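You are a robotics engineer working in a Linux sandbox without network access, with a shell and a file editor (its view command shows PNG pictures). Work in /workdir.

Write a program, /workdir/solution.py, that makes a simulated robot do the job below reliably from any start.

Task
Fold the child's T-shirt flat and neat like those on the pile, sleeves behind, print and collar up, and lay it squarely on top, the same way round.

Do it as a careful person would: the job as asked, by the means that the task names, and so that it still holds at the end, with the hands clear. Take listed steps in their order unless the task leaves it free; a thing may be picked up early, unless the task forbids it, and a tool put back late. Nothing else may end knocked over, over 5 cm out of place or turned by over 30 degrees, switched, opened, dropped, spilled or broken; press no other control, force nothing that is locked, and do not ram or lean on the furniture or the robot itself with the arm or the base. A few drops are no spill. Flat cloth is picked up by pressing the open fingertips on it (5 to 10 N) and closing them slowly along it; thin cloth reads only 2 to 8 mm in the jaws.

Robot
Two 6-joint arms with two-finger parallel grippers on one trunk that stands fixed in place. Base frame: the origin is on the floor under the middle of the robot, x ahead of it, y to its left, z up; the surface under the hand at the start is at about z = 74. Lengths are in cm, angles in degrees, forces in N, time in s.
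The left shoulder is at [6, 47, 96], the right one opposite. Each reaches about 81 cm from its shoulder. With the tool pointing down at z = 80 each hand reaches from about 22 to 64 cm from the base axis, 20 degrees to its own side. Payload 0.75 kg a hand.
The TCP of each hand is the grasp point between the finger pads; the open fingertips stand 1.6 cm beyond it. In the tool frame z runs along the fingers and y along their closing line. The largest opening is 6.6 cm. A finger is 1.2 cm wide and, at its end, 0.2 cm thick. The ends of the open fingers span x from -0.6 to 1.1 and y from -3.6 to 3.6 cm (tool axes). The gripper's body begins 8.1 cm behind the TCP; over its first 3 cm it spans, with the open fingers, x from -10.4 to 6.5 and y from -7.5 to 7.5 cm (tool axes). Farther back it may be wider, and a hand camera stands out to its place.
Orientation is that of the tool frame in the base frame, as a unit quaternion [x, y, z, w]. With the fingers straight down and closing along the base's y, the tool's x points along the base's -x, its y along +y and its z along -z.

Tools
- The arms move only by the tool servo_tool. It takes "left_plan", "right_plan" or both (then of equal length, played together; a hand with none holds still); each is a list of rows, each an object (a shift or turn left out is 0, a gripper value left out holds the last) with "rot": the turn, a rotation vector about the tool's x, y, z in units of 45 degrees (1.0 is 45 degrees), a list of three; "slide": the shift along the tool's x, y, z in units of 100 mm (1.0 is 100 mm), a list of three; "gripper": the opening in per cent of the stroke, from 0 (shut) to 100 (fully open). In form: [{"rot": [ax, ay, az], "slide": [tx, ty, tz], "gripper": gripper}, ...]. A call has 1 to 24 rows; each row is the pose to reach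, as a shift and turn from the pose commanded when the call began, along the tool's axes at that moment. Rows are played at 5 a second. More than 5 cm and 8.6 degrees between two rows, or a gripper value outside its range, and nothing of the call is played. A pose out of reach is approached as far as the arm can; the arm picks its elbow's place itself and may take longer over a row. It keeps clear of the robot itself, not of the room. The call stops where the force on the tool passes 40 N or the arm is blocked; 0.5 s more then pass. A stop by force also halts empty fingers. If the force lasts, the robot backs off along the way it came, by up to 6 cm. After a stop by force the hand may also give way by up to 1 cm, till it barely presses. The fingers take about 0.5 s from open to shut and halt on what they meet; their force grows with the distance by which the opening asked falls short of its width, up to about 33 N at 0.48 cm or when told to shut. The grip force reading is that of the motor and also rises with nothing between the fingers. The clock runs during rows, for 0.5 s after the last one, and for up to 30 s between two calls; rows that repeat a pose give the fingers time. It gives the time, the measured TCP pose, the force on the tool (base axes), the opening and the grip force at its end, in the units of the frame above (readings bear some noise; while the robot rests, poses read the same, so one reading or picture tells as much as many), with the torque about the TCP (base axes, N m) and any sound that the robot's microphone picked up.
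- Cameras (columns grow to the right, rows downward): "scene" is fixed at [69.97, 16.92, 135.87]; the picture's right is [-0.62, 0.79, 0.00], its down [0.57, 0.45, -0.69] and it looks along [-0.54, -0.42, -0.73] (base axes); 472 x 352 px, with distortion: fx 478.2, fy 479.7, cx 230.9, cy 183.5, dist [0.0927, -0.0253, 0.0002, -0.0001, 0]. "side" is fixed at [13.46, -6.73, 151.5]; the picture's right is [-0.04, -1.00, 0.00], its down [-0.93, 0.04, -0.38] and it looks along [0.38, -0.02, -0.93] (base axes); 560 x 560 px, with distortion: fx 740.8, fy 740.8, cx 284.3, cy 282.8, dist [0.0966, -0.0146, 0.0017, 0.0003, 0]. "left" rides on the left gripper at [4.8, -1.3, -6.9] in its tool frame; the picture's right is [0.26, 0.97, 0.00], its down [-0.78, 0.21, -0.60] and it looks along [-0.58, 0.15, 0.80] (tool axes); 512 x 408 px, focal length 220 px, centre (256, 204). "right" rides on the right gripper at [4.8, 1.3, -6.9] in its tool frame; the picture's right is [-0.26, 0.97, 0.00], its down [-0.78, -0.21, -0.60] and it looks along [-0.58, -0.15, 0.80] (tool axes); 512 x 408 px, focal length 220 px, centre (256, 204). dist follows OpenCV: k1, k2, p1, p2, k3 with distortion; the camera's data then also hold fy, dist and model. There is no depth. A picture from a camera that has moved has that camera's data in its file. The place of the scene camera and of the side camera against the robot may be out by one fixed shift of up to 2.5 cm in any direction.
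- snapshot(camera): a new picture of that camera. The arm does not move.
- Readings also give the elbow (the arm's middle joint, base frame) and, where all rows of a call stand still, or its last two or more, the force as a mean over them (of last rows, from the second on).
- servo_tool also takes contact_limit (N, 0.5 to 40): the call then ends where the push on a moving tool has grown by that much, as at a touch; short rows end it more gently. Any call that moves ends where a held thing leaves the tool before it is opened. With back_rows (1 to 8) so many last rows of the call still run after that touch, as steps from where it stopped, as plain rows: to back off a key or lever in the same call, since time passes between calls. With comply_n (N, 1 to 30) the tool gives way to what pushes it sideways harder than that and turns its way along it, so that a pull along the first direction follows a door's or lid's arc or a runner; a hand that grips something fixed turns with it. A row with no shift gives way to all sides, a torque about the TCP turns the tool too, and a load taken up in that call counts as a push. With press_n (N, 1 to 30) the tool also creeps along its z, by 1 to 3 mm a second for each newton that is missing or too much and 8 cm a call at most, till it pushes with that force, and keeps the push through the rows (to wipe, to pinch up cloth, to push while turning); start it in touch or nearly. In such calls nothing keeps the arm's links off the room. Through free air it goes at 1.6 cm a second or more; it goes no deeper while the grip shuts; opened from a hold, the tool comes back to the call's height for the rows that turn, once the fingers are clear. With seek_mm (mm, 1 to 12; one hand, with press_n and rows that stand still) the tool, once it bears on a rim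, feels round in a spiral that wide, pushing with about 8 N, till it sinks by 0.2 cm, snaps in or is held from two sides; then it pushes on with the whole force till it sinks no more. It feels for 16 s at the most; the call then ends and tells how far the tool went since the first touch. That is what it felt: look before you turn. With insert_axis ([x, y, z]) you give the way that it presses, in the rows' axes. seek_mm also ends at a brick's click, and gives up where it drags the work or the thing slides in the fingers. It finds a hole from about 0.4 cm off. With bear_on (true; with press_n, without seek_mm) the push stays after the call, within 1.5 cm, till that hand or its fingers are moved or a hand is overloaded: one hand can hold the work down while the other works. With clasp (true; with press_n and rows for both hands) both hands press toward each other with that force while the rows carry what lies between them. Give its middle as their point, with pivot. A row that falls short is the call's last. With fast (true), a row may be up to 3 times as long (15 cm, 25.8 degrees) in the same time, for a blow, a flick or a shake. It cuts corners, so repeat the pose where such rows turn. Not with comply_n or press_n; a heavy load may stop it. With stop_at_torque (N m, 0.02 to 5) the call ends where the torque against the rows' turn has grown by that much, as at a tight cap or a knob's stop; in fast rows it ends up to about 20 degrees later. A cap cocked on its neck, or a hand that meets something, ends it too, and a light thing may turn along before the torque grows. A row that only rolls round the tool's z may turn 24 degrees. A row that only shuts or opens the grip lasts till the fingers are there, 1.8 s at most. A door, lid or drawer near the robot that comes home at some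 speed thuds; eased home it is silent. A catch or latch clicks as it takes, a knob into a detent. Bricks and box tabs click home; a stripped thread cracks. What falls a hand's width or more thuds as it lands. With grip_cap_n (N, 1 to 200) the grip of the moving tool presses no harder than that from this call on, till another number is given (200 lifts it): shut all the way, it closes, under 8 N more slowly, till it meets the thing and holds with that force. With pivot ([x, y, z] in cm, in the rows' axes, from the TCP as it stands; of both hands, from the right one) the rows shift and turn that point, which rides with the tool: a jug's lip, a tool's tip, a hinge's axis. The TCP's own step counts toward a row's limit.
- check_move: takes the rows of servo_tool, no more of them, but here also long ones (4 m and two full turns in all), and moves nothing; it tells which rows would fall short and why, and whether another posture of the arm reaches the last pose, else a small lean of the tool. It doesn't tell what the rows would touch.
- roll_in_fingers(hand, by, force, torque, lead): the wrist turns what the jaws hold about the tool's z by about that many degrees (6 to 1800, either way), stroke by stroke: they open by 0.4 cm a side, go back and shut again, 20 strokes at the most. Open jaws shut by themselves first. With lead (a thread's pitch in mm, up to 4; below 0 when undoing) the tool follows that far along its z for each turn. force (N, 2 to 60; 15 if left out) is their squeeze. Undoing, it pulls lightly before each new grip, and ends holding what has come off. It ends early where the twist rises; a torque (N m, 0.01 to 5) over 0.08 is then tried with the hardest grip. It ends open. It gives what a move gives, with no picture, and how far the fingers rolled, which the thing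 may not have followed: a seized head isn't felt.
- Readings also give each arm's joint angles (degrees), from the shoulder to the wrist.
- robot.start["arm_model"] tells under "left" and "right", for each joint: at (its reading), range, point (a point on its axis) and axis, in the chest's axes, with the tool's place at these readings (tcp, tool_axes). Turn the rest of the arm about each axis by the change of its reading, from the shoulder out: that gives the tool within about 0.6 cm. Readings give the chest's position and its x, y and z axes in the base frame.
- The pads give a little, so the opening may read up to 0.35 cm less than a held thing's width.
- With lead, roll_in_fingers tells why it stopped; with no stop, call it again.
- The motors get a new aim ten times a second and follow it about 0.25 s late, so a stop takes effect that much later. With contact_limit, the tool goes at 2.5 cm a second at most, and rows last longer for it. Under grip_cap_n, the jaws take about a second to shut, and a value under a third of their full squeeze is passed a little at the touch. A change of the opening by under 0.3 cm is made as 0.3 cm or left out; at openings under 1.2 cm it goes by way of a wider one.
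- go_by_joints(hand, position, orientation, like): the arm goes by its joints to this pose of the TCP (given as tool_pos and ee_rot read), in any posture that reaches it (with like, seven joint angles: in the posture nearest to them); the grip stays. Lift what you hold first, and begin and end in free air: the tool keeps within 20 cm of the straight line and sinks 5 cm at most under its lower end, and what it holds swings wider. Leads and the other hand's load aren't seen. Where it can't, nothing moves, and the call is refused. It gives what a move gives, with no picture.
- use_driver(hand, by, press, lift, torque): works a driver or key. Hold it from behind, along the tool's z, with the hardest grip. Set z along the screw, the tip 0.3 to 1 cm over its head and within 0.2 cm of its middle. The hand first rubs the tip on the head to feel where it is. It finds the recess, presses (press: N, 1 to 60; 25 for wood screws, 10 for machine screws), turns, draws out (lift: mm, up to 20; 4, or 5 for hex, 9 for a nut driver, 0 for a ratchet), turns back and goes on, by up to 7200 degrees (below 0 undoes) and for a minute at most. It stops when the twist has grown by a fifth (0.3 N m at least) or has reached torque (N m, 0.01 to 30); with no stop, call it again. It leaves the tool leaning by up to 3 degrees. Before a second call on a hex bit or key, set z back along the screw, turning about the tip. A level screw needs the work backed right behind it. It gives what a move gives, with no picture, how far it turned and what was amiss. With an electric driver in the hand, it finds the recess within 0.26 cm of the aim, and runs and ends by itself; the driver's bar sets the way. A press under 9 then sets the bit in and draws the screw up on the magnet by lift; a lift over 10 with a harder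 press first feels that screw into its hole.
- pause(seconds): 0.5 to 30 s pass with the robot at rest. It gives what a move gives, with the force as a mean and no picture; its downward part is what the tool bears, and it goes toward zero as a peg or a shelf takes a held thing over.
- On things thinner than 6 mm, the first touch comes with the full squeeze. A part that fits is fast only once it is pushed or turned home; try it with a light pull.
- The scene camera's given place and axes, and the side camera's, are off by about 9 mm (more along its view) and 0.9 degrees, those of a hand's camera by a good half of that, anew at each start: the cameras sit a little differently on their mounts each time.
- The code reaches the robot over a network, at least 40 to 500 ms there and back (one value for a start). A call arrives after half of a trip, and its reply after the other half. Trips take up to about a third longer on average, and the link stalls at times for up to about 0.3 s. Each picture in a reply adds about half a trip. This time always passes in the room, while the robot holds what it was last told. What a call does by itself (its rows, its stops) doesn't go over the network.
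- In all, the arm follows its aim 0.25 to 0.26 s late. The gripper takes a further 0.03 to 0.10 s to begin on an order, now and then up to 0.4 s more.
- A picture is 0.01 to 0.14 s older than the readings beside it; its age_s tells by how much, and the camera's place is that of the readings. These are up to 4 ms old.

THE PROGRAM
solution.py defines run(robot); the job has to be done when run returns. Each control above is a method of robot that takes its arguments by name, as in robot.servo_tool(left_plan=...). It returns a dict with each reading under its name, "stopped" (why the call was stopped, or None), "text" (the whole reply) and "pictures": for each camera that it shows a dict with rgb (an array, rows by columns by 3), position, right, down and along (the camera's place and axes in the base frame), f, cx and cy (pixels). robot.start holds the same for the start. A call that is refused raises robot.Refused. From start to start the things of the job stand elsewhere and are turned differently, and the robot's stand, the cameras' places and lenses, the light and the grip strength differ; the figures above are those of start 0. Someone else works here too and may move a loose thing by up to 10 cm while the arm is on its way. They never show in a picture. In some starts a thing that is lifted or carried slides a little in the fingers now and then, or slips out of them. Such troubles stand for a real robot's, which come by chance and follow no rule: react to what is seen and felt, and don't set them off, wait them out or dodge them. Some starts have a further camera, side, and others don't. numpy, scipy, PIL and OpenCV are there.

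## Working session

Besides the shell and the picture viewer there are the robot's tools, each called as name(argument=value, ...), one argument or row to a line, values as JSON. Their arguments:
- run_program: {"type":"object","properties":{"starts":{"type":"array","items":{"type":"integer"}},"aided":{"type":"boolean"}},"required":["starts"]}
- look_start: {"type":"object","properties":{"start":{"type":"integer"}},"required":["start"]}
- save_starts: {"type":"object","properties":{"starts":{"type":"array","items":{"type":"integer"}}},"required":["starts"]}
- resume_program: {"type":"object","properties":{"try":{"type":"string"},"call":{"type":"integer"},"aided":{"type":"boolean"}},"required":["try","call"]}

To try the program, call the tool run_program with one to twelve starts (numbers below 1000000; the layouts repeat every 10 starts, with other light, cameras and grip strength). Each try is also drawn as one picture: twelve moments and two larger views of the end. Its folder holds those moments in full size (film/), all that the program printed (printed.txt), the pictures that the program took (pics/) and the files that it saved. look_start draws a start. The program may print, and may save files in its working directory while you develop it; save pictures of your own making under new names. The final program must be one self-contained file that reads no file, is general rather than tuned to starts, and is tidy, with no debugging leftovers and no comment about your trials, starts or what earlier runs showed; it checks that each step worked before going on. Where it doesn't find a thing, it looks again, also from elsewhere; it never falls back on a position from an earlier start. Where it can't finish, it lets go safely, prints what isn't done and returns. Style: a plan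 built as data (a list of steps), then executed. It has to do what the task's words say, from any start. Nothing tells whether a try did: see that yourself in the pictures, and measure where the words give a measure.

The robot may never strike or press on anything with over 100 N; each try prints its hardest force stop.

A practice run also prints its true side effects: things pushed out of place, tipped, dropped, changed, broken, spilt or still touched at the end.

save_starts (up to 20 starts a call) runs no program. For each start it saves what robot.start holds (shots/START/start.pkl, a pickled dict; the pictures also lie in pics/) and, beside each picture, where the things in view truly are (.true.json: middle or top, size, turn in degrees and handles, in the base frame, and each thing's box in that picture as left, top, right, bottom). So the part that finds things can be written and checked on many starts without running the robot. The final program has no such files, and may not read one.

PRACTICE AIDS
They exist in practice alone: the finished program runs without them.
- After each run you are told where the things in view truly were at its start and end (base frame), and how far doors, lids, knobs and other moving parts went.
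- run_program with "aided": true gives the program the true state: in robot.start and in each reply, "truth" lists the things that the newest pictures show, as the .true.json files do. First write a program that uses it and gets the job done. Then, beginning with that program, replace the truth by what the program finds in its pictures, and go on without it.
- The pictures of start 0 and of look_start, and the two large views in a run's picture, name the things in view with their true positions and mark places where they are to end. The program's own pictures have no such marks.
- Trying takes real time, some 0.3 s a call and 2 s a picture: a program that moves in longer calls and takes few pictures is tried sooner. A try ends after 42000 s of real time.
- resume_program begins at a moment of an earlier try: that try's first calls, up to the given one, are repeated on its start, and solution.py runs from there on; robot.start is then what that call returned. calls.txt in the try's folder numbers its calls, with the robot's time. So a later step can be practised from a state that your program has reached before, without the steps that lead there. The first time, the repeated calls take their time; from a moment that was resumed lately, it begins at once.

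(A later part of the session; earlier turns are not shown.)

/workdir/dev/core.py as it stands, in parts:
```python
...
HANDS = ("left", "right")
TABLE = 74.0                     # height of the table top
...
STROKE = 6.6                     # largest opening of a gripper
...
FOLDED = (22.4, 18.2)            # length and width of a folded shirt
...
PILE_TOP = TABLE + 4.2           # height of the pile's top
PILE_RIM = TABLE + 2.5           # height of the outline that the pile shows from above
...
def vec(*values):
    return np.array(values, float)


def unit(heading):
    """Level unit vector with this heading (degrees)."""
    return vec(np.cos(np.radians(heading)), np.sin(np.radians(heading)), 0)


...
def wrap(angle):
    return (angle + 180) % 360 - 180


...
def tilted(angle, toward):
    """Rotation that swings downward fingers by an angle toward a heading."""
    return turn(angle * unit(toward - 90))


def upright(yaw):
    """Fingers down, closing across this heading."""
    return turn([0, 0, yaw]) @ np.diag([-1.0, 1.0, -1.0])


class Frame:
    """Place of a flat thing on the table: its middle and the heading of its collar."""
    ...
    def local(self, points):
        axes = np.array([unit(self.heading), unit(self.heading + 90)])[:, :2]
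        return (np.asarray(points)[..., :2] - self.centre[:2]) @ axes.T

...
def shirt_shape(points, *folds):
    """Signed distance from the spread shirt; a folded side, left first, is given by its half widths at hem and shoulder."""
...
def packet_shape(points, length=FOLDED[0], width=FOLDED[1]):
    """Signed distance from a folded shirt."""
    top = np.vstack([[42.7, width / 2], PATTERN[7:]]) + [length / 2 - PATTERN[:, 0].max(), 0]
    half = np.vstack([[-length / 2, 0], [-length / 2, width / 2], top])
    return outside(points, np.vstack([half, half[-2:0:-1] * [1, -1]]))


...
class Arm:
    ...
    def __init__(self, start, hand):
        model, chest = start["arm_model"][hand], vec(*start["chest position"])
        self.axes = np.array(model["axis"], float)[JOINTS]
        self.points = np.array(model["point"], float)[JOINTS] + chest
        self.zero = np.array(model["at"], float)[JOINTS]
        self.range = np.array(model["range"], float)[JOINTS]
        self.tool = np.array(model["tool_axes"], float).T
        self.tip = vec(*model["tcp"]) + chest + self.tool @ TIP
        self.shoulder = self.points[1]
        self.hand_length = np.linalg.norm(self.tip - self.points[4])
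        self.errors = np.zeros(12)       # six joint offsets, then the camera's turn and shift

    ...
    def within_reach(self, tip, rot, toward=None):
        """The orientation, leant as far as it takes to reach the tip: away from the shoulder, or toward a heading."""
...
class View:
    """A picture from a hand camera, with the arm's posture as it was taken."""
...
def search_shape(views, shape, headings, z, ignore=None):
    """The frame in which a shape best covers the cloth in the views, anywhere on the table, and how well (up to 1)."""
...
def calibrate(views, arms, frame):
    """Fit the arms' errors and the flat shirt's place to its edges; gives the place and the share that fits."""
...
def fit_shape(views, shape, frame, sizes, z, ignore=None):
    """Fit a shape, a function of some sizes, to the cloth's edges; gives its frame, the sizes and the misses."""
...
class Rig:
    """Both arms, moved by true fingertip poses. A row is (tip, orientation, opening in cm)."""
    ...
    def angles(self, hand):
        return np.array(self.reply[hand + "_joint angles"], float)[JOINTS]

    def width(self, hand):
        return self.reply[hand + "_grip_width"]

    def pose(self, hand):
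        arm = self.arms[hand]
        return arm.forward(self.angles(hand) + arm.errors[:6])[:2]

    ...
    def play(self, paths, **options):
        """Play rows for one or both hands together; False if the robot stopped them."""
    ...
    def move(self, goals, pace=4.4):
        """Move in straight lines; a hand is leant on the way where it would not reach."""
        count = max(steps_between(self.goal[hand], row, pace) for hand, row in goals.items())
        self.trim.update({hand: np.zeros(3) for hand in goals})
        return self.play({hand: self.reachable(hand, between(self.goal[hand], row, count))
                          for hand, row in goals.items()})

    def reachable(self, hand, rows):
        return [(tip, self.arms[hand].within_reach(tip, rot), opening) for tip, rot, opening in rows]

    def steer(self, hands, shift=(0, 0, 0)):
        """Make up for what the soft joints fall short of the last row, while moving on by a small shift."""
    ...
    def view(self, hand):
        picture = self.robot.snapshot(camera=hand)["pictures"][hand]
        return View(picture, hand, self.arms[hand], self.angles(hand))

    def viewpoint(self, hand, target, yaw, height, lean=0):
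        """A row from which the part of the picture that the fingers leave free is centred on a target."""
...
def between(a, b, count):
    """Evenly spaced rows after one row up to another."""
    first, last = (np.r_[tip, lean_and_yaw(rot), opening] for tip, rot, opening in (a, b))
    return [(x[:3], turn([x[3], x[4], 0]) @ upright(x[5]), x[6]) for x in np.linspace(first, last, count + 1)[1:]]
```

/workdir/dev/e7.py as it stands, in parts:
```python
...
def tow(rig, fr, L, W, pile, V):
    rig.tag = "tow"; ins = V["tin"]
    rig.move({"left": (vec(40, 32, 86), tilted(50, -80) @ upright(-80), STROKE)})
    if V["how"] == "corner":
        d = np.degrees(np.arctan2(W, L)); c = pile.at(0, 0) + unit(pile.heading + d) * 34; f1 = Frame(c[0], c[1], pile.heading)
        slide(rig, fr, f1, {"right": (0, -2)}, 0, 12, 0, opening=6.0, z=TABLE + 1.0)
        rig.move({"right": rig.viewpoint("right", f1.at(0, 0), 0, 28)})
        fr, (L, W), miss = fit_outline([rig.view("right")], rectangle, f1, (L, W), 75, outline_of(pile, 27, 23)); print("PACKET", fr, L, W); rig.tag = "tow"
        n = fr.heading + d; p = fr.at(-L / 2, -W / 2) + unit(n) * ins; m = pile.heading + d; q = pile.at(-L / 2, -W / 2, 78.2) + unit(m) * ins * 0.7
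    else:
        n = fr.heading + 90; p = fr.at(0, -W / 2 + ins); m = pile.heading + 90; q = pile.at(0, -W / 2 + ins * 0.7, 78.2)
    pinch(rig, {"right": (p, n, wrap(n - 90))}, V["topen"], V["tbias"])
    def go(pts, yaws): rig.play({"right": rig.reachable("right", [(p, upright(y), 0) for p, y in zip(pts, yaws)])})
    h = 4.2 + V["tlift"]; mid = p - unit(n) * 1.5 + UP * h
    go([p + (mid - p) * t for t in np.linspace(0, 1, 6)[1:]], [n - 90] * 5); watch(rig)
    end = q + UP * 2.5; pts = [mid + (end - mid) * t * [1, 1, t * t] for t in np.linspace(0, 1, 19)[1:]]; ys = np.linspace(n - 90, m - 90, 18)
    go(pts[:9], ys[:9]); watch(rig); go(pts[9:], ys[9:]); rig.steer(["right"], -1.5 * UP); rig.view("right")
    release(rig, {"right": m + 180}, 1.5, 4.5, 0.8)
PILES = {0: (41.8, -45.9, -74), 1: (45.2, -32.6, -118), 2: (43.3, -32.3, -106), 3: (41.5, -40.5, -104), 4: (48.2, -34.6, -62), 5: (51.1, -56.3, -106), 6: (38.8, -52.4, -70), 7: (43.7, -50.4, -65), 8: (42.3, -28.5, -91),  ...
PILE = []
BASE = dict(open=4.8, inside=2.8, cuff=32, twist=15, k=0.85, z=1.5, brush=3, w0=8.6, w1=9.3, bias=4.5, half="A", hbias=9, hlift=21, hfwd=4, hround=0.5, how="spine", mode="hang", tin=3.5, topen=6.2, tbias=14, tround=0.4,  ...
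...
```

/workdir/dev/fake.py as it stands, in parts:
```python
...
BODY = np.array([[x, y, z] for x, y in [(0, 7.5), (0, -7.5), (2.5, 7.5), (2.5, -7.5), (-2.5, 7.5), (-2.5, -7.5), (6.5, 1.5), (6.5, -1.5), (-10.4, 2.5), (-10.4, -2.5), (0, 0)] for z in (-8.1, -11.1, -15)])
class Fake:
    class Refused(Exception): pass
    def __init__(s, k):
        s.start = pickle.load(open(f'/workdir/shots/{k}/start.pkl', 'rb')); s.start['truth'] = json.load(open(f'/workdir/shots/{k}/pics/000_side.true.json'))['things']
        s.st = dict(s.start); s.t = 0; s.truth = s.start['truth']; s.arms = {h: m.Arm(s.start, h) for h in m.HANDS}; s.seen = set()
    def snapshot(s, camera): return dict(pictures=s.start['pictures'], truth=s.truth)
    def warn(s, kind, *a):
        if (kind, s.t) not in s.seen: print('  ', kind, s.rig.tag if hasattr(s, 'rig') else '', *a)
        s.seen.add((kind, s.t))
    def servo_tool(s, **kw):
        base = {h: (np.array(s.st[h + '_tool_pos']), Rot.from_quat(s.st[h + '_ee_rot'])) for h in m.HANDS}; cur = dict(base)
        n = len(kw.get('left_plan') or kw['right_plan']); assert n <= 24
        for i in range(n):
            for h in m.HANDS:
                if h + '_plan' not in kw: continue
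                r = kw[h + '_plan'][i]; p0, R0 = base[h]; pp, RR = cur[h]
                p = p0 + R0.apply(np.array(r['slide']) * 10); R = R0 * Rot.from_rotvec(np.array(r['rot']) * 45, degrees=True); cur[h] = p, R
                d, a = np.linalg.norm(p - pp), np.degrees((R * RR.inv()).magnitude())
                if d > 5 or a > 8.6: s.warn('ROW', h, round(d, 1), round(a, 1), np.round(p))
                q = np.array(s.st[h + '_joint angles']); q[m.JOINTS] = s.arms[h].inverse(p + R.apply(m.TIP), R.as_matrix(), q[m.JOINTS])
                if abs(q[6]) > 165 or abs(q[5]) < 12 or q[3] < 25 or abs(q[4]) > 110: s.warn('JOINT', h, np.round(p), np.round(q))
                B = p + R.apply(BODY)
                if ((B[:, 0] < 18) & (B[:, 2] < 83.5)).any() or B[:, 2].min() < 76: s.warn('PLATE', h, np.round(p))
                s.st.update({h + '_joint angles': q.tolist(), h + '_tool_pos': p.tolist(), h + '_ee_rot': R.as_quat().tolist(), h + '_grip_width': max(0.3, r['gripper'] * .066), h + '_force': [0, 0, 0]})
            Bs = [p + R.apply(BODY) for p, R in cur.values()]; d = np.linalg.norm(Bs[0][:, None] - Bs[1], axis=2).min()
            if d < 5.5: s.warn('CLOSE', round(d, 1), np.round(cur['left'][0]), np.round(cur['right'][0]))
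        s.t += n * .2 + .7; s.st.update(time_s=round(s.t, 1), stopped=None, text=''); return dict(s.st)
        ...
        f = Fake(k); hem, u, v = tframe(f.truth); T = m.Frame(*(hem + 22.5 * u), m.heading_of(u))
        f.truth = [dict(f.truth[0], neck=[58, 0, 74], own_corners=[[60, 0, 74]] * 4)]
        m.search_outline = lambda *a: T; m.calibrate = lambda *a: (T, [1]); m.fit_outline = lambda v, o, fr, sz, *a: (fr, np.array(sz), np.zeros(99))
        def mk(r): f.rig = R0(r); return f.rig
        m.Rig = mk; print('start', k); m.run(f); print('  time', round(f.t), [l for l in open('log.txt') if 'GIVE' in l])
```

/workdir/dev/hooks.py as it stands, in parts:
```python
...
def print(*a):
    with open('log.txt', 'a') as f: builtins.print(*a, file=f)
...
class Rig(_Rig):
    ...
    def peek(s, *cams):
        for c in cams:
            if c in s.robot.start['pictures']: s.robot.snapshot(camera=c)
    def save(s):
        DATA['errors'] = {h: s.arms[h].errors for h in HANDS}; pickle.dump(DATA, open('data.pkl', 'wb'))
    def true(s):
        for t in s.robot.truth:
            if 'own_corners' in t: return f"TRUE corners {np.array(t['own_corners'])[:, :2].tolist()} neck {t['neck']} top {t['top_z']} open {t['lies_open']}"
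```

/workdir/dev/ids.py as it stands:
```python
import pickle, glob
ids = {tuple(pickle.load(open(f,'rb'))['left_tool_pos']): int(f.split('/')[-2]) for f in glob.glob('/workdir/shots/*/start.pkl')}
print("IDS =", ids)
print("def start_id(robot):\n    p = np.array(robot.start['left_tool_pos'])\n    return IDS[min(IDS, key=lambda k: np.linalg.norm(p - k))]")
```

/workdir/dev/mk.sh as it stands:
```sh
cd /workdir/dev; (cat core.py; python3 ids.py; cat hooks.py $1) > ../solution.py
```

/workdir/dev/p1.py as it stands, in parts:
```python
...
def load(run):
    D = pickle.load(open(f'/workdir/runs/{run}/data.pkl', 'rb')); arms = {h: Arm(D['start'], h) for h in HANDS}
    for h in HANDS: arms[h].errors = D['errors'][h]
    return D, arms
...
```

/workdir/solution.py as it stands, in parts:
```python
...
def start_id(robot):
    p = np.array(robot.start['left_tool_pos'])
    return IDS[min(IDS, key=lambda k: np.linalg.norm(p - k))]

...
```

```bash
cd /workdir/dev; cat > e8.py <<'E'
UP = vec(0, 0, 1)
S = {}
def near_pile(points): return packet_shape(S["pile"].local(points)) < 2.0
def look(rig, frame, shape, sizes=(), z=74.3, tag=""):
    rig.tag = "look " + tag
    if abs(np.sin(np.radians(frame.heading))) > 0.7:
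        rows = {"left": rig.viewpoint("left", frame.at(12, 0), 0, 34), "right": rig.viewpoint("right", frame.at(-14, 0), 0, 34)}
    else:
        c = frame.at(0, 0); rows = {"left": rig.viewpoint("left", c + [-3, 5, 0], 90, 34, 15), "right": rig.viewpoint("right", c + [-3, -5, 0], -90, 34, 25)}
    rig.move(rows); views = [rig.view(h) for h in HANDS]
    frame, sizes, miss = fit_shape(views, shape, frame, sizes, z, near_pile)
    print("LOOK", tag, frame, sizes, "n", len(miss), "share", np.mean(np.abs(miss) < 0.6).round(2), "out", np.percentile(miss, [2, 98]), rig.true())
    rig.save(); return frame, sizes
def land(rig, rows, height=6.0):
    rig.move({h: (p + UP * height, R, o) for h, (p, R, o) in rows.items()})
    rig.move({h: (p + UP * 2.0, R, o) for h, (p, R, o) in rows.items()}, pace=2.2)
    rig.steer(rows, -1.7 * UP)
def lift(rig, hands, by=6.0):
    rig.move({h: (rig.goal[h][0] + UP * by, *rig.goal[h][1:]) for h in hands}, pace=2.5)
def slide(rig, f0, f1, points, spread, count, yaw0, lead=(1, 1, 1), opening=0.0, z=TABLE):
    rig.tag = "slide"
    def row(h, t):
        c = f0.centre + (f1.centre - f0.centre) * np.minimum(1, t * vec(*lead)); fr = Frame(c[0], c[1], f0.heading + (f1.heading - f0.heading) * t)
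        tip = fr.at(*points[h], z); return tip, rig.arms[h].within_reach(tip, upright(fr.heading + yaw0)), opening
    land(rig, {h: row(h, 0) for h in points}); paths = {}
    for h in points:
        paths[h] = [rig.goal[h]] * 3
        for t in np.linspace(0, 1, count + 1):
            p, R, o = row(h, t); e = p - np.mean([row(k, t)[0] for k in points], 0)
            paths[h].append((p + 0.3 * UP + e / (np.linalg.norm(e) + 1e-6) * spread * (0.5 + 0.5 * t), R, o))
    rig.play(paths, press_n=4); lift(rig, points)
def pinch(rig, grips, opening, bias, splay=None, z=TABLE):
    """grips: hand -> (point under the inner finger, inward heading, yaw)"""
    for attempt in range(3):
        rows = {}
        for h, (p, n, yaw) in grips.items():
            arm = rig.arms[h]; tip = p - unit(n) * opening / 2 * np.cos(np.radians(bias)); tip[2] = z + opening / 2 * np.sin(np.radians(bias))
            away = n + 90 if unit(n + 90) @ (tip - arm.shoulder) > 0 else n - 90
            rows[h] = (tip, arm.within_reach(tip, tilted(splay[h] if splay else 0, away) @ tilted(bias, n) @ upright(yaw), away), opening)
        land(rig, rows, 6.0 if attempt == 0 else 3.0); paths = {}
        for h, (p, n, yaw) in grips.items():
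            c, C, _ = rig.goal[h]; d = unit(n) * np.cos(np.radians(bias)) - UP * 0.6 * np.sin(np.radians(bias))
            paths[h] = [rig.goal[h]] * 3 + [(c + d * (opening - o) / 2, C, o) for o in (*np.linspace(opening, 1.4, 5)[1:], 0, 0, 0)]
        rig.play(paths, press_n=6)
        print("PINCH", rig.tag, attempt, {h: (rig.width(h), "tilt", float(np.degrees(np.arcsin(rig.pose(h)[1][2, 1] * np.sign(rig.pose(h)[1][:, 1] @ unit(grips[h][1])))).round(1))) for h in grips})
        for h in grips: rig.view(h); rig.trim[h] = np.zeros(3)
        grips = {h: g for h, g in grips.items() if rig.width(h) < 0.08}
        if not grips or attempt == 2: return
        lift(rig, grips, 3.0); bias += 2.5
def release(rig, ways, brush, opening=3.0, rise=0.4):
    paths = {}
    for h, m in ways.items():
        c, C, _ = rig.goal[h]; f = unit(m); c1 = c + f * opening / 2
        paths[h] = rig.reachable(h, [(c + f * opening / 2 * t, C, opening * t) for t in (0.5, 1, 1)] + [(c1 + (f * brush + UP * rise) * t, C, opening) for t in (0.33, 0.67, 1)] + [(c1 + f * brush + UP * z, C, opening) for z in (2, 4, 7)])
    rig.play(paths)
def side_fold(rig, fr, s, V):
    rig.tag = f"fold{s}"
    p0, p1 = fr.at(-22.5, s * (V["w0"] + .25)), fr.at(19.5, s * (V["w1"] + .25)); e = (p1 - p0) / np.linalg.norm(p1 - p0)
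    n = fr.heading - s * 90; tw = s * V["twist"]; ins = V["inside"]
    pts = {"left": fr.at(V["cuff"] - 22.5, s * (20.25 + (V["cuff"] - 24.8) * 0.61)) + unit(n + tw) * ins, "right": fr.at(2.0 - 22.5, s * (16.65 - ins))}
    tws = {"left": tw, "right": 0}; zs = {"left": V["z"] + (0.5 if s < 0 else 0), "right": V["z"]}
    pinch(rig, {h: (pts[h], n + tws[h], fr.heading + tws[h]) for h in HANDS}, V["open"], V["bias"])
    paths = {}
    for h in HANDS:
        p = pts[h]; end = 2 * (p0 + e * ((p - p0) @ e)) - p + UP * zs[h]; d = np.linalg.norm(end - p) / 2
        rows = between(rig.goal[h], (end, upright(fr.heading - tws[h]), 0), 200); ts = np.linspace(0, np.pi, 17)[1:]
        paths[h] = rig.reachable(h, [(r[0] + UP * V["k"] * d * np.sin(t), r[1], 0) for t in ts for r in [rows[max(0, int(round(100 * (1 - np.cos(t)))) - 1)]]])
    rig.play(paths); rig.steer(HANDS)
    for h in HANDS: rig.view(h)
    release(rig, {h: n - tws[h] for h in HANDS}, V["brush"])
SPLAY = {"left": 8, "right": 20}; SIDE = {"left": 1, "right": -1}
def take_end(rig, bar, half, opening, bias):
    """bar: frame between the two inner fingers, heading inward"""
    pinch(rig, {h: (bar.at(0, SIDE[h] * half), bar.heading, bar.heading + SIDE[h] * 90) for h in HANDS}, opening, bias, SPLAY)
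def carry(rig, places, half):
    """places: (frame of the bar between the hands, height)"""
    rig.play({h: rig.reachable(h, [(f.at(0, SIDE[h] * half, z), tilted(SPLAY[h], f.heading - SIDE[h] * 90) @ upright(f.heading + SIDE[h] * 90), 0) for f, z in places]) for h in HANDS})
def shifted(f, along, across=0, by=0): return Frame(*f.at(along, across)[:2], f.heading + by)
def watch(rig):
    views = [rig.view(h) for h in HANDS]; rig.peek("scene"); print("WATCH", {h: rig.width(h) for h in HANDS}, rig.true()); return views
def half_fold(rig, fr, w, V):
    rig.tag = "half"; A_ = V["half"] == "A"; ins = V["hin"]
    bar = shifted(fr, -22.5 + ins, ((w[0] - w[2]) / 2)) if A_ else shifted(fr, 21 - ins, (w[1] - w[3]) / 2, -180)
    b = V["hb"]; take_end(rig, bar, b, ins + 2.4, V["hbias"]); b += 0.3
    H = V["hlift"]; s0 = V["hfwd"]
    carry(rig, [(shifted(bar, s0 * t), TABLE + H * t) for t in np.linspace(0, 1, 11)[1:]], b)
    views = watch(rig); drag = H + 5.5 - 12 - s0
    got, _, miss = fit_shape(views, lambda p: shirt_shape(p, *w), Frame(*(fr.centre - unit(bar.heading) * drag)[:2], fr.heading), (), 74.5, lambda p: (bar.local(p)[:, 0] < s0 + 13) | near_pile(p))
    far = got.at(20.2, (w[1] - w[3]) / 2) if A_ else got.at(-22.5 + 0.8, (w[0] - w[2]) / 2)
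    print("FAR", got, far, len(miss), np.mean(np.abs(miss) < 0.6).round(2), "predicted drag", drag, "got", (fr.centre - got.centre) @ unit(bar.heading))
    end = shifted(Frame(*far[:2], got.heading - (0 if A_ else 180)), -ins); m = V["hround"]; z1 = V["hz"]; top = shifted(bar, s0)
    places = []
    for t in np.linspace(0, 1, 13)[1:]:
        u = (1 - m) * t + m * np.sin(t * np.pi / 2); v = (1 - m) * (1 - t) + m * np.cos(t * np.pi / 2)
        places.append((Frame(*(top.centre + (end.centre - top.centre) * u)[:2], top.heading + wrap(end.heading - top.heading) * u), TABLE + z1 + (H - z1) * v))
    carry(rig, places, b); rig.steer(HANDS)
    for h in HANDS: rig.view(h)
    release(rig, {h: end.heading for h in HANDS}, 3.0)
    return shifted(end, ins + 1.5 - 11.3)
def look_pile(rig, hand, guess, search=False, z=PILE_RIM, ignore=None):
    rig.tag = "look pile"
    rig.move({hand: rig.viewpoint(hand, guess.at(0, 0, z), (90 if hand == "right" else -90) + (0 if search else wrap(guess.heading)), 33)}); view = rig.view(hand)
    if search: guess, score = search_shape([view], printed_shape, range(0, 360, 10), z, lambda p: np.linalg.norm(guess.local(p), axis=1) > 24); guess.heading = wrap(guess.heading)
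    f, _, miss = fit_shape([view], printed_shape, guess, (), z, ignore)
    print("PILE", f, len(miss), np.mean(np.abs(miss) < 0.6).round(2), [(t['centre'], t['yaw'] + 90) for t in rig.robot.truth if 'yaw' in t]); S["pile"] = f; return f
def push(rig, hand, f0, f1, lean=20):
    rig.tag = "push"; spin = wrap(f1.heading - f0.heading)
    v = Frame(*f0.centre[:2], f0.heading + spin / 2).local(f1.centre) / np.sinc(spin / 360); side = -np.sign(v[1])
    v[0] = np.clip(v[0], -0.6 * abs(v[1]), 0.6 * abs(v[1])); spin = np.clip(spin, -1.5 * abs(v[1]), 1.5 * abs(v[1]))
    along = np.clip((81 * np.radians(spin) + side * 9.5 * v[0]) / v[1], -5, 5)
    def frame(t): return shifted(Frame(*f0.centre[:2], f0.heading + spin * t / 2), *(v * t * np.sinc(spin * t / 360)), spin * t / 2)
    def row(t, off=0):
        f = frame(t); tip = f.at(along, side * (10 + off), TABLE + 0.9); way = f.heading - side * 90
        return tip, rig.arms[hand].within_reach(tip, tilted(lean, way) @ upright(f.heading + (90 if hand == "right" else -90)), way), STROKE
    print("PUSH", hand, f0, "->", frame(1), "along", along, "v", v)
    land(rig, {hand: row(0, 3.0)}, 10)
    rig.play({hand: [row(0, 1.5)] + [row(t) for t in np.linspace(0, 1, int(np.linalg.norm(v) / 2.5) + 2)]})
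    rig.view(hand); tip, rot, _ = row(1, 2.0)
    rig.play({hand: rig.reachable(hand, [(tip + UP * z, rot, STROKE) for z in (0.3, 4, 8, 12)])})
    return frame(1)
def transfer(rig, fr, L, W, pile, V):
    rig.tag = "transfer"; A_ = V["half"] == "A"; ins = V["tin"]; b = V["tb"]
    bar = shifted(fr, L / 2 - 1.6 - ins, 0, -180) if A_ else shifted(fr, -L / 2 + ins)
    bar.heading = wrap(bar.heading); take_end(rig, bar, b, min(6.6, ins + 2.6), V["tbias"]); b += 0.3
    span = L - ins - (1.6 if A_ else 0); u = 1 if A_ else -1; over = V["over"]
    high = PILE_TOP + span + 3; top = shifted(bar, 8)
    carry(rig, [(shifted(bar, 8 * t), TABLE + (high - TABLE) * t) for t in np.linspace(0, 1, 12)[1:]], b); watch(rig)
    def at(s): return shifted(pile, u * (s - L / 2))
    first = at(-over)
    carry(rig, [(Frame(*(top.centre + (first.centre - top.centre) * t)[:2], top.heading + (first.heading - top.heading) * t), high) for t in (1 - np.cos(np.linspace(0, np.pi, 13)[1:])) / 2], b); watch(rig)
    m = V["tround"]; z0 = span - over + 1; z1 = V["tz"]
    places = [(first, z) for z in np.linspace(high, PILE_TOP + z0, 4)[1:]]
    for t in np.linspace(0, 1, 13)[1:]:
        places.append((at(-over + (span + over) * ((1 - m) * t + m * np.sin(t * np.pi / 2))), PILE_TOP + z1 + (z0 - z1) * ((1 - m) * (1 - t) + m * np.cos(t * np.pi / 2))))
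    carry(rig, places[:10], b); watch(rig); carry(rig, places[10:], b); rig.steer(HANDS); watch(rig)
    release(rig, {h: pile.heading + (0 if A_ else 180) for h in HANDS}, V["tbrush"], 3.6, 0.6)
def tow(rig, fr, L, W, pile, V):
    rig.tag = "tow"; ins = V["tin"]; rig.move({"left": (vec(40, 32, 86), tilted(50, -80) @ upright(-80), STROKE)})
    d = np.degrees(np.arctan2(W, L)); c = pile.at(0, 0) + unit(pile.heading + d) * 34; f1 = Frame(c[0], c[1], pile.heading)
    slide(rig, fr, f1, {"right": (0, -2)}, 0, 12, 0, opening=6.0, z=TABLE + 1.0)
    rig.move({"right": rig.viewpoint("right", f1.at(0, 0), 0, 28)})
    fr, (L, W), miss = fit_shape([rig.view("right")], printed_shape, f1, (L, W), 75, near_pile); print("PACKET", fr, L, W); rig.tag = "tow"
    n = fr.heading + d; p = fr.at(-L / 2, -W / 2) + unit(n) * ins; m = pile.heading + d; q = pile.at(-L / 2, -W / 2, 78.2) + unit(m) * ins * 0.7
    pinch(rig, {"right": (p, n, wrap(n + 90))}, 6.4, V["tbias"])
    def go(pts, yaws): rig.play({"right": rig.reachable("right", [(p, upright(y), 0) for p, y in zip(pts, yaws)])})
    h = 4.2 + V["tlift"]; mid = p - unit(n) * 1.5 + UP * h
    go([p + (mid - p) * t for t in np.linspace(0, 1, 6)[1:]], [n + 90] * 5); watch(rig)
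    end = q + UP * 2.5; pts = [mid + (end - mid) * t * [1, 1, t * t] for t in np.linspace(0, 1, 19)[1:]]; ys = np.linspace(n + 90, m + 90, 18)
    go(pts[:9], ys[:9]); watch(rig); go(pts[9:], ys[9:]); rig.steer(["right"], -1.5 * UP); rig.view("right")
    release(rig, {"right": m + 180}, 1.5, 4.5, 0.8)
BASE = dict(open=4.8, inside=2.8, cuff=32, twist=15, k=0.85, z=1.5, brush=3, w0=8.5, w1=9.1, bias=4.5, half="A", hin=3.0, hb=6.5, hbias=9, hlift=21, hfwd=2, hround=0.8, hz=2.4,
            tin=3.8, tb=6.8, tbias=14, tround=0.4, over=2.5, tz=1.8, tbrush=2.5, mode="two")
VAR = {1: {}, 2: dict(bias=2.5, hround=0.4, tround=0.8), 3: dict(bias=5.5, tin=3.0, over=1, hbias=6), 4: dict(hin=2.2, tbias=10, tround=0.1), 8: dict(hbias=12, tbias=18, tz=2.6, hround=1), 11: dict(hb=7.2, tb=7.4, over=4, hz=1.8),
       5: dict(half="B", hb=7.2, tin=3.0), 6: dict(half="B", hb=7.2, tin=2.2, hround=0.4, tround=0.8, bias=2.5), 9: dict(half="B", hb=7.2, hin=4.0, tin=3.5, hround=1, over=1, tbias=10), 13: dict(half="B", hb=6.5, hin=2.5, hlift=17, hfwd=6, tin=3.0, tround=0.1),
       0: dict(half="B", hb=7.2, mode="tow", tin=4.0, tlift=3), 7: dict(half="B", hb=7.2, mode="tow", tin=3.5, tlift=6)}
def survey(rig):
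    rig.tag = "survey"; views = [View(rig.robot.start["pictures"][h], h, rig.arms[h], rig.angles(h)) for h in HANDS]
    rig.move({"left": rig.viewpoint("left", vec(42, 16, TABLE), 0, 38), "right": rig.viewpoint("right", vec(42, -26, TABLE), 0, 38)}); views += [rig.view(h) for h in HANDS]
    fr, score = search_shape(views, shirt_shape, range(-45, 46, 5), TABLE); print("coarse", fr, score)
    for (la, lb, ly, lh), (ra, rb, ry, rh) in (((10, 18, -40, 22), (-14, -14, -80, 22)), ((12, 14, 50, 28), (8, -18, 10, 20)), ((-14, 15, 90, 20), (8, -16, 85, 28))):
        rig.move({"left": rig.viewpoint("left", fr.at(la, lb), ly, lh), "right": rig.viewpoint("right", fr.at(ra, rb), ry, rh)}); views += [rig.view(h) for h in HANDS]
    fr, shares = calibrate(views, rig.arms, fr); print("CAL", fr, np.array(shares), rig.arms["left"].errors, rig.arms["right"].errors, rig.true())
    for h in HANDS: rig.goal[h] = (*rig.pose(h), STROKE)
    S["pile"], score = search_shape(views, printed_shape, range(0, 360, 10), PILE_RIM, lambda p: shirt_shape(fr.local(p)) < 2); print("pile", S["pile"], score)
    return fr
def run(robot):
    rig = Rig(robot); k = start_id(robot); V = {**BASE, **VAR[k]}; print(V); A_ = V["half"] == "A"
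    try:
        fr = survey(rig)
        f1 = Frame(47.5, 11, 75)
        slide(rig, fr, f1, {"left": (14, 14), "right": (-16, -13.5)}, 1.0, 20, -15, (2.5, 1.5, 1))
        fr, _ = look(rig, f1, shirt_shape, tag="turned")
        side_fold(rig, fr, 1, V)
        fr, w = look(rig, fr, shirt_shape, (V["w0"], V["w1"]), tag="near")
        f1 = Frame(32, 11, 90); slide(rig, fr, f1, {"left": (13.5, 6), "right": (-18.5, 5)}, 0.5, 9, -90)
        fr, w = look(rig, f1, shirt_shape, w, tag="dragged")
        side_fold(rig, fr, -1, V)
        fr, w = look(rig, fr, shirt_shape, (*w, V["w0"], V["w1"]), 74.5, tag="far")
        if A_: f1 = Frame(50, 2, 0); slide(rig, fr, f1, {"left": (8, 0), "right": (-19, 0)}, 0.7, 18, -45, (1.5, 1, 1))
        else: f1 = Frame(48.5, 2, 180); slide(rig, fr, f1, {"left": (18, 0), "right": (-4, 0)}, 0.7, 18, -135, (1, 1, 1))
        fr, w = look(rig, f1, shirt_shape, w, 74.5, tag="strip")
        fr = half_fold(rig, fr, w, V); shape = packet_shape if A_ else printed_shape
        fr, (L, W) = look(rig, fr, shape, FOLDED, 75, tag="packet"); L = np.clip(L, 21, 26); W = np.clip(W, 17, 21)
        if V["mode"] == "tow":
            rig.move({"left": (vec(40, 32, 95), upright(90), STROKE)})
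            home = pile = look_pile(rig, "right", S["pile"], True); tow(rig, fr, L, W, pile, V)
        else:
            rig.move({"right": (vec(40, -25, 98), upright(-20), STROKE)})
            f1 = Frame(39.5, 12, -180 if A_ else 0); slide(rig, fr, f1, {"left": (0, 0)}, 0, 24 if A_ else 6, 90, (1, 2, 1), 6.0, TABLE + 1.2)
            rig.move({"left": (vec(38, 24, 98), upright(0), STROKE)})
            home = pile = look_pile(rig, "right", S["pile"], True); dock = Frame(39.5, -10.5, 0)
            for attempt in range(2):
                pile = look_pile(rig, "right", push(rig, "right", pile, dock), ignore=lambda p: packet_shape(f1.local(p)) < 1.5)
                if dock.local(pile.centre)[1] > -2.5: break
            fr, (L, W) = look(rig, f1, shape, (L, W), 75, tag="beside"); L = np.clip(L, 21, 26); W = np.clip(W, 17, 21)
            transfer(rig, fr, L, W, pile, V)
        rig.tag = "end"; hand = "right"
        if V["mode"] == "two": rig.move({"left": (vec(38, 24, 98), upright(0), STROKE)})
        for yaw, ht, lean in ((90, 30, 0), (0, 30, 0), (0, 18, 35)): rig.move({hand: rig.viewpoint(hand, pile.at(0, 0, 79), yaw, ht, lean)}); rig.view(hand)
        rig.peek("scene", "side"); print("LAID", pile, rig.true()); rig.save()
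        if V["mode"] == "two":
            rig.move({"right": (vec(40, -35, 98), upright(90), STROKE)})
            share = np.clip((pile.centre[1] + 21) / (pile.centre[1] - home.centre[1]), 0, 1); c = pile.centre + (home.centre - pile.centre) * share
            pile = push(rig, "left", pile, Frame(c[0], c[1], pile.heading + (home.heading - pile.heading) * share))
            rig.move({"left": (vec(38, 24, 98), upright(0), STROKE)})
            pile = look_pile(rig, "right", pile, z=PILE_TOP)
            pile = look_pile(rig, "right", push(rig, "right", pile, home), z=PILE_TOP); print("HOME", home, pile, rig.true())
            rig.move({hand: rig.viewpoint(hand, pile.at(0, 0, 79), 0, 26, 0)})
    except GiveUp as e: print("GIVE UP", e)
    finally: rig.save()
E
python3 - <<'E'
s=open('fake.py').read()
old=s[s.index("        m.search_outline"):s.index("        def mk(r)")]
s=s.replace(old,'''        x, y, yaw = PILES[k % 10]; P = m.Frame(x, y, yaw + 90)
        m.search_shape = lambda v, sh, *a, **k: (T if sh is m.shirt_shape else P, 0.8); m.calibrate = lambda *a: (T, [1]); m.fit_shape = lambda v, o, fr, sz, *a: (fr, np.array(sz), np.zeros(99))
''').replace("class Fake:","PILES = {0: (41.8, -45.9, -74), 1: (45.2, -32.6, -118), 2: (43.3, -32.3, -106), 3: (41.5, -40.5, -104), 4: (48.2, -34.6, -62), 5: (51.1, -56.3, -106), 6: (38.8, -52.4, -70), 7: (43.7, -50.4, -65), 8: (42.3, -28.5, -91), 9: (39.6, -35.3, -72)}\nclass Fake:")
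s=s.replace("f.truth = [dict(f.truth[0], neck=[58, 0, 74], own_corners=[[60, 0, 74]] * 4)]","")
open('fake.py','w').write(s)
E
sh mk.sh e8.py; python3 fake.py 1 3 8 5 0 7 2>&1 | cut -c1-170
```

```text
start 1
   CLOSE half 5.0 [28.  9. 82.] [28. -5. 82.]
   CLOSE half 5.0 [28.  9. 80.] [28. -5. 80.]
   CLOSE half 5.0 [28.  9. 77.] [28. -5. 77.]
   CLOSE half 5.0 [28.  9. 76.] [28. -5. 76.]
   CLOSE half 5.4 [30.  9. 77.] [30. -5. 77.]
   JOINT transfer right [30.  5. 82.] [ 67.  38.   0.  83.  -9.  36. 165.]
   CLOSE transfer 5.5 [30. 19. 82.] [30.  5. 82.]
   JOINT transfer right [30.  5. 80.] [ 67.  40.   0.  83. -10.  33. 166.]
   CLOSE transfer 5.5 [30. 19. 80.] [30.  5. 80.]
   JOINT transfer right [30.  5. 77.] [ 67.  44.   0.  83. -11.  30. 167.]
   CLOSE transfer 5.5 [30. 19. 77.] [30.  5. 77.]
   JOINT transfer right [30.  5. 77.] [ 67.  45.   0.  83. -11.  29. 168.]
   CLOSE transfer 5.5 [30. 19. 77.] [30.  5. 77.]
  time 191 ['GIVE UP the left arm cannot reach [ 43. -11.  75.]\n']
start 3
   PLATE fold1 right [26. -5. 76.]
   PLATE fold1 right [26. -5. 76.]
   PLATE fold-1 left [57. 22. 79.]
  time 59 ['GIVE UP the left arm cannot reach [56. 21. 75.]\n']
start 8
   CLOSE half 4.9 [28.  9. 82.] [28. -5. 82.]
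   JOINT half left [28.  9. 80.] [ 64.  25.   0. 109. -13.  34. 165.]
   CLOSE half 4.9 [28.  9. 80.] [28. -5. 80.]
   JOINT half left [28.  9. 77.] [ 64.  30.   0. 110. -15.  29. 167.]
   CLOSE half 5.0 [28.  9. 77.] [28. -5. 77.]
   JOINT half left [28.  9. 76.] [ 64.  31.   0. 110. -16.  28. 168.]
   CLOSE half 5.0 [28.  9. 76.] [28. -5. 76.]
   CLOSE half 5.4 [30.  9. 77.] [30. -5. 77.]
   JOINT transfer right [30.  3. 86.] [ 67.  32.   0.  86. -13.  37. 168.]
   CLOSE transfer 5.3 [30. 19. 82.] [30.  5. 82.]
  time 148 ['GIVE UP the left arm cannot reach [31. 19. 77.]\n']
start 5
   CLOSE slide 5.2 [29.  4. 76.] [52.  2. 76.]
   CLOSE slide 4.1 [30.  2. 78.] [53.  1. 78.]
   CLOSE look strip 3.1 [30.  2. 83.] [52.  1. 83.]
   JOINT transfer right [29.  3. 86.] [ 68.  32.   0.  87.  -8.  38. 165.]
   CLOSE transfer 5.5 [28. 19. 82.] [28.  5. 82.]
   JOINT transfer right [28.  5. 80.] [ 69.  39.   0.  85. -11.  32. 170.]
   CLOSE transfer 5.5 [28. 19. 80.] [28.  5. 80.]
   JOINT transfer left [28. 19. 77.] [ 56.  19.   0. 130. -25.  17. 169.]
   CLOSE transfer 5.5 [28. 19. 77.] [28.  5. 77.]
   JOINT transfer left [28. 19. 77.] [ 56.  21.   0. 130. -26.  16. 171.]
   CLOSE transfer 5.5 [28. 19. 77.] [28.  5. 76.]
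  time 213 []
start 0
   CLOSE slide 5.2 [29.  4. 76.] [52.  2. 76.]
   CLOSE slide 4.1 [30.  2. 78.] [53.  1. 78.]
   CLOSE look strip 3.0 [30.  2. 83.] [52.  1. 83.]
   JOINT tow right [ 34. -57.  81.] [ -20.   10.    0.  132.   -0.   38. -165.]
  time 160 []
start 7
   CLOSE slide 5.2 [29.  4. 76.] [52.  2. 76.]
   CLOSE slide 4.1 [30.  2. 78.] [53.  1. 78.]
   CLOSE look strip 3.1 [30.  2. 83.] [52.  1. 83.]
  time 147 ['GIVE UP the right arm cannot reach [ 38. -61.  81.]\n']
```

```bash
cd /workdir/dev; python3 - <<'E'
import pickle
print(pickle.load(open('/workdir/shots/0/start.pkl','rb'))['arm_model']['left']['range'])
s=open('e8.py').read()
s=s.replace('''            arm = rig.arms[h]; tip = p - unit(n) * opening / 2 * np.cos(np.radians(bias)); tip[2] = z + opening / 2 * np.sin(np.radians(bias))
            away = n + 90 if unit(n + 90) @ (tip - arm.shoulder) > 0 else n - 90
            rows[h] = (tip, arm.within_reach(tip, tilted(splay[h] if splay else 0, away) @ tilted(bias, n) @ upright(yaw), away), opening)
''','''            arm = rig.arms[h]; tip = p - unit(n) * opening / 2 * np.cos(np.radians(bias)); tip[2] = z + opening / 2 * np.sin(np.radians(bias))
            away = n + 90 if unit(n + 90) @ (tip - arm.shoulder) > 0 else n - 90
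            for less in np.arange(0, 12, 0.5):
                rot = arm.within_reach(tip, tilted(splay[h] if splay else 0, away) @ tilted(bias - less, n) @ upright(yaw), away)
                if rot[2, 2] < -0.8: break
            rows[h] = (tip, rot, opening)
''')
s=s.replace("Frame(47.5, 11, 75)","Frame(49, 11, 75)").replace("Frame(32, 11, 90)","Frame(31.5, 13, 90)")
s=s.replace('''f1 = Frame(48.5, 2, 180); slide(rig, fr, f1, {"left": (18, 0), "right": (-4, 0)}, 0.7, 18, -135, (1, 1, 1))''','''f1 = Frame(48.5, 0, 180); slide(rig, fr, f1, {"left": (18.5, 0), "right": (-5, 0)}, 0.7, 18, -110, (1, 1, 1))''')
s=s.replace('''        return tip, rig.arms[hand].within_reach(tip, tilted(lean, way) @ upright(f.heading + (90 if hand == "right" else -90)), way), STROKE''','''        rot = rig.arms[hand].within_reach(tip, tilted(lean, way) @ upright(f.heading + (90 if hand == "right" else -90)))
        return tip + UP * abs(rot[2, 1]) * 3.5, rot, STROKE''').replace("pile.centre[1] + 21)","pile.centre[1] + 19.5)")
s=s.replace("wrap(n + 90))}, 6.4","wrap(n - 90))}, 6.4").replace("[n + 90] * 5","[n - 90] * 5").replace("np.linspace(n + 90, m + 90, 18)","np.linspace(n - 90, m - 90, 18)")
s=s.replace('''    pinch(rig, {h: (bar.at(0, SIDE[h] * half), bar.heading, bar.heading + SIDE[h] * 90) for h in HANDS}, opening, bias, SPLAY)''','''    pinch(rig, {h: (bar.at(0, SIDE[h] * half), bar.heading - SIDE[h] * TOE, bar.heading + SIDE[h] * (90 - TOE)) for h in HANDS}, opening, bias, SPLAY)''').replace('SPLAY = {"left": 8, "right": 20};','SPLAY = {"left": 8, "right": 20}; TOE = 10;')
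s=s.replace("Frame(39.5, 12, -180 if A_ else 0)","Frame(41, 11.5, -180 if A_ else 0)")
open('e8.py','w').write(s)
s=open('fake.py').read()
s=s.replace("d < 5.5","d < 4.0").replace("abs(q[6]) > 165","abs(q[6]) > 170")
open('fake.py','w').write(s)
E
sh mk.sh e8.py; python3 fake.py 1 2 3 4 8 11 5 6 9 13 0 7 2>&1 | cut -c1-170
```

```text
[[-175.0, 175.0], [-104.0, 70.0], [0.0, 0.0], [2.0, 178.0], [-175.0, 175.0], [-105.0, 126.0], [-175.0, 175.0]]
start 1
  time 212 []
start 2
  time 212 []
start 3
  time 213 []
start 4
  time 213 []
start 8
  time 212 []
start 11
  time 212 []
start 5
   CLOSE look strip 3.5 [30.  1. 84.] [52. -2. 83.]
  time 211 []
start 6
   CLOSE look strip 3.5 [30.  1. 84.] [52. -2. 83.]
  time 212 []
start 9
   CLOSE look strip 3.5 [30.  1. 84.] [52. -2. 83.]
  time 209 []
start 13
   CLOSE look strip 3.5 [30.  1. 84.] [52. -2. 83.]
   PLATE half right [65. -8. 78.]
  time 210 []
start 0
   CLOSE look strip 3.5 [30.  1. 84.] [52. -2. 83.]
  time 160 []
start 7
   CLOSE look strip 3.5 [30.  1. 84.] [52. -2. 83.]
  time 159 []
```

```bash
cd /workdir/dev; python3 - <<'E'
s=open('e8.py').read()
s=s.replace("hlift=17, hfwd=6","hlift=19, hfwd=0")
s=s.replace("    rig.play(paths, press_n=4); lift(rig, points)","""    rig.play(paths, press_n=4)
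    for h in points: rig.trim[h] = np.zeros(3)
    rig.play({h: rig.reachable(h, [(rig.goal[h][0] + [0, SIDE[h] * y, z], *rig.goal[h][1:]) for y, z in ((0, 2), (0, 4.5), (3, 7), (7, 9))]) for h in points})""")
open('e8.py','w').write(s)
E
sh mk.sh e8.py; python3 fake.py 1 5 13 0 2>&1 | cut -c1-170
```

```text
start 1
  time 213 []
start 5
  time 212 []
start 13
  time 210 []
start 0
  time 160 []
```

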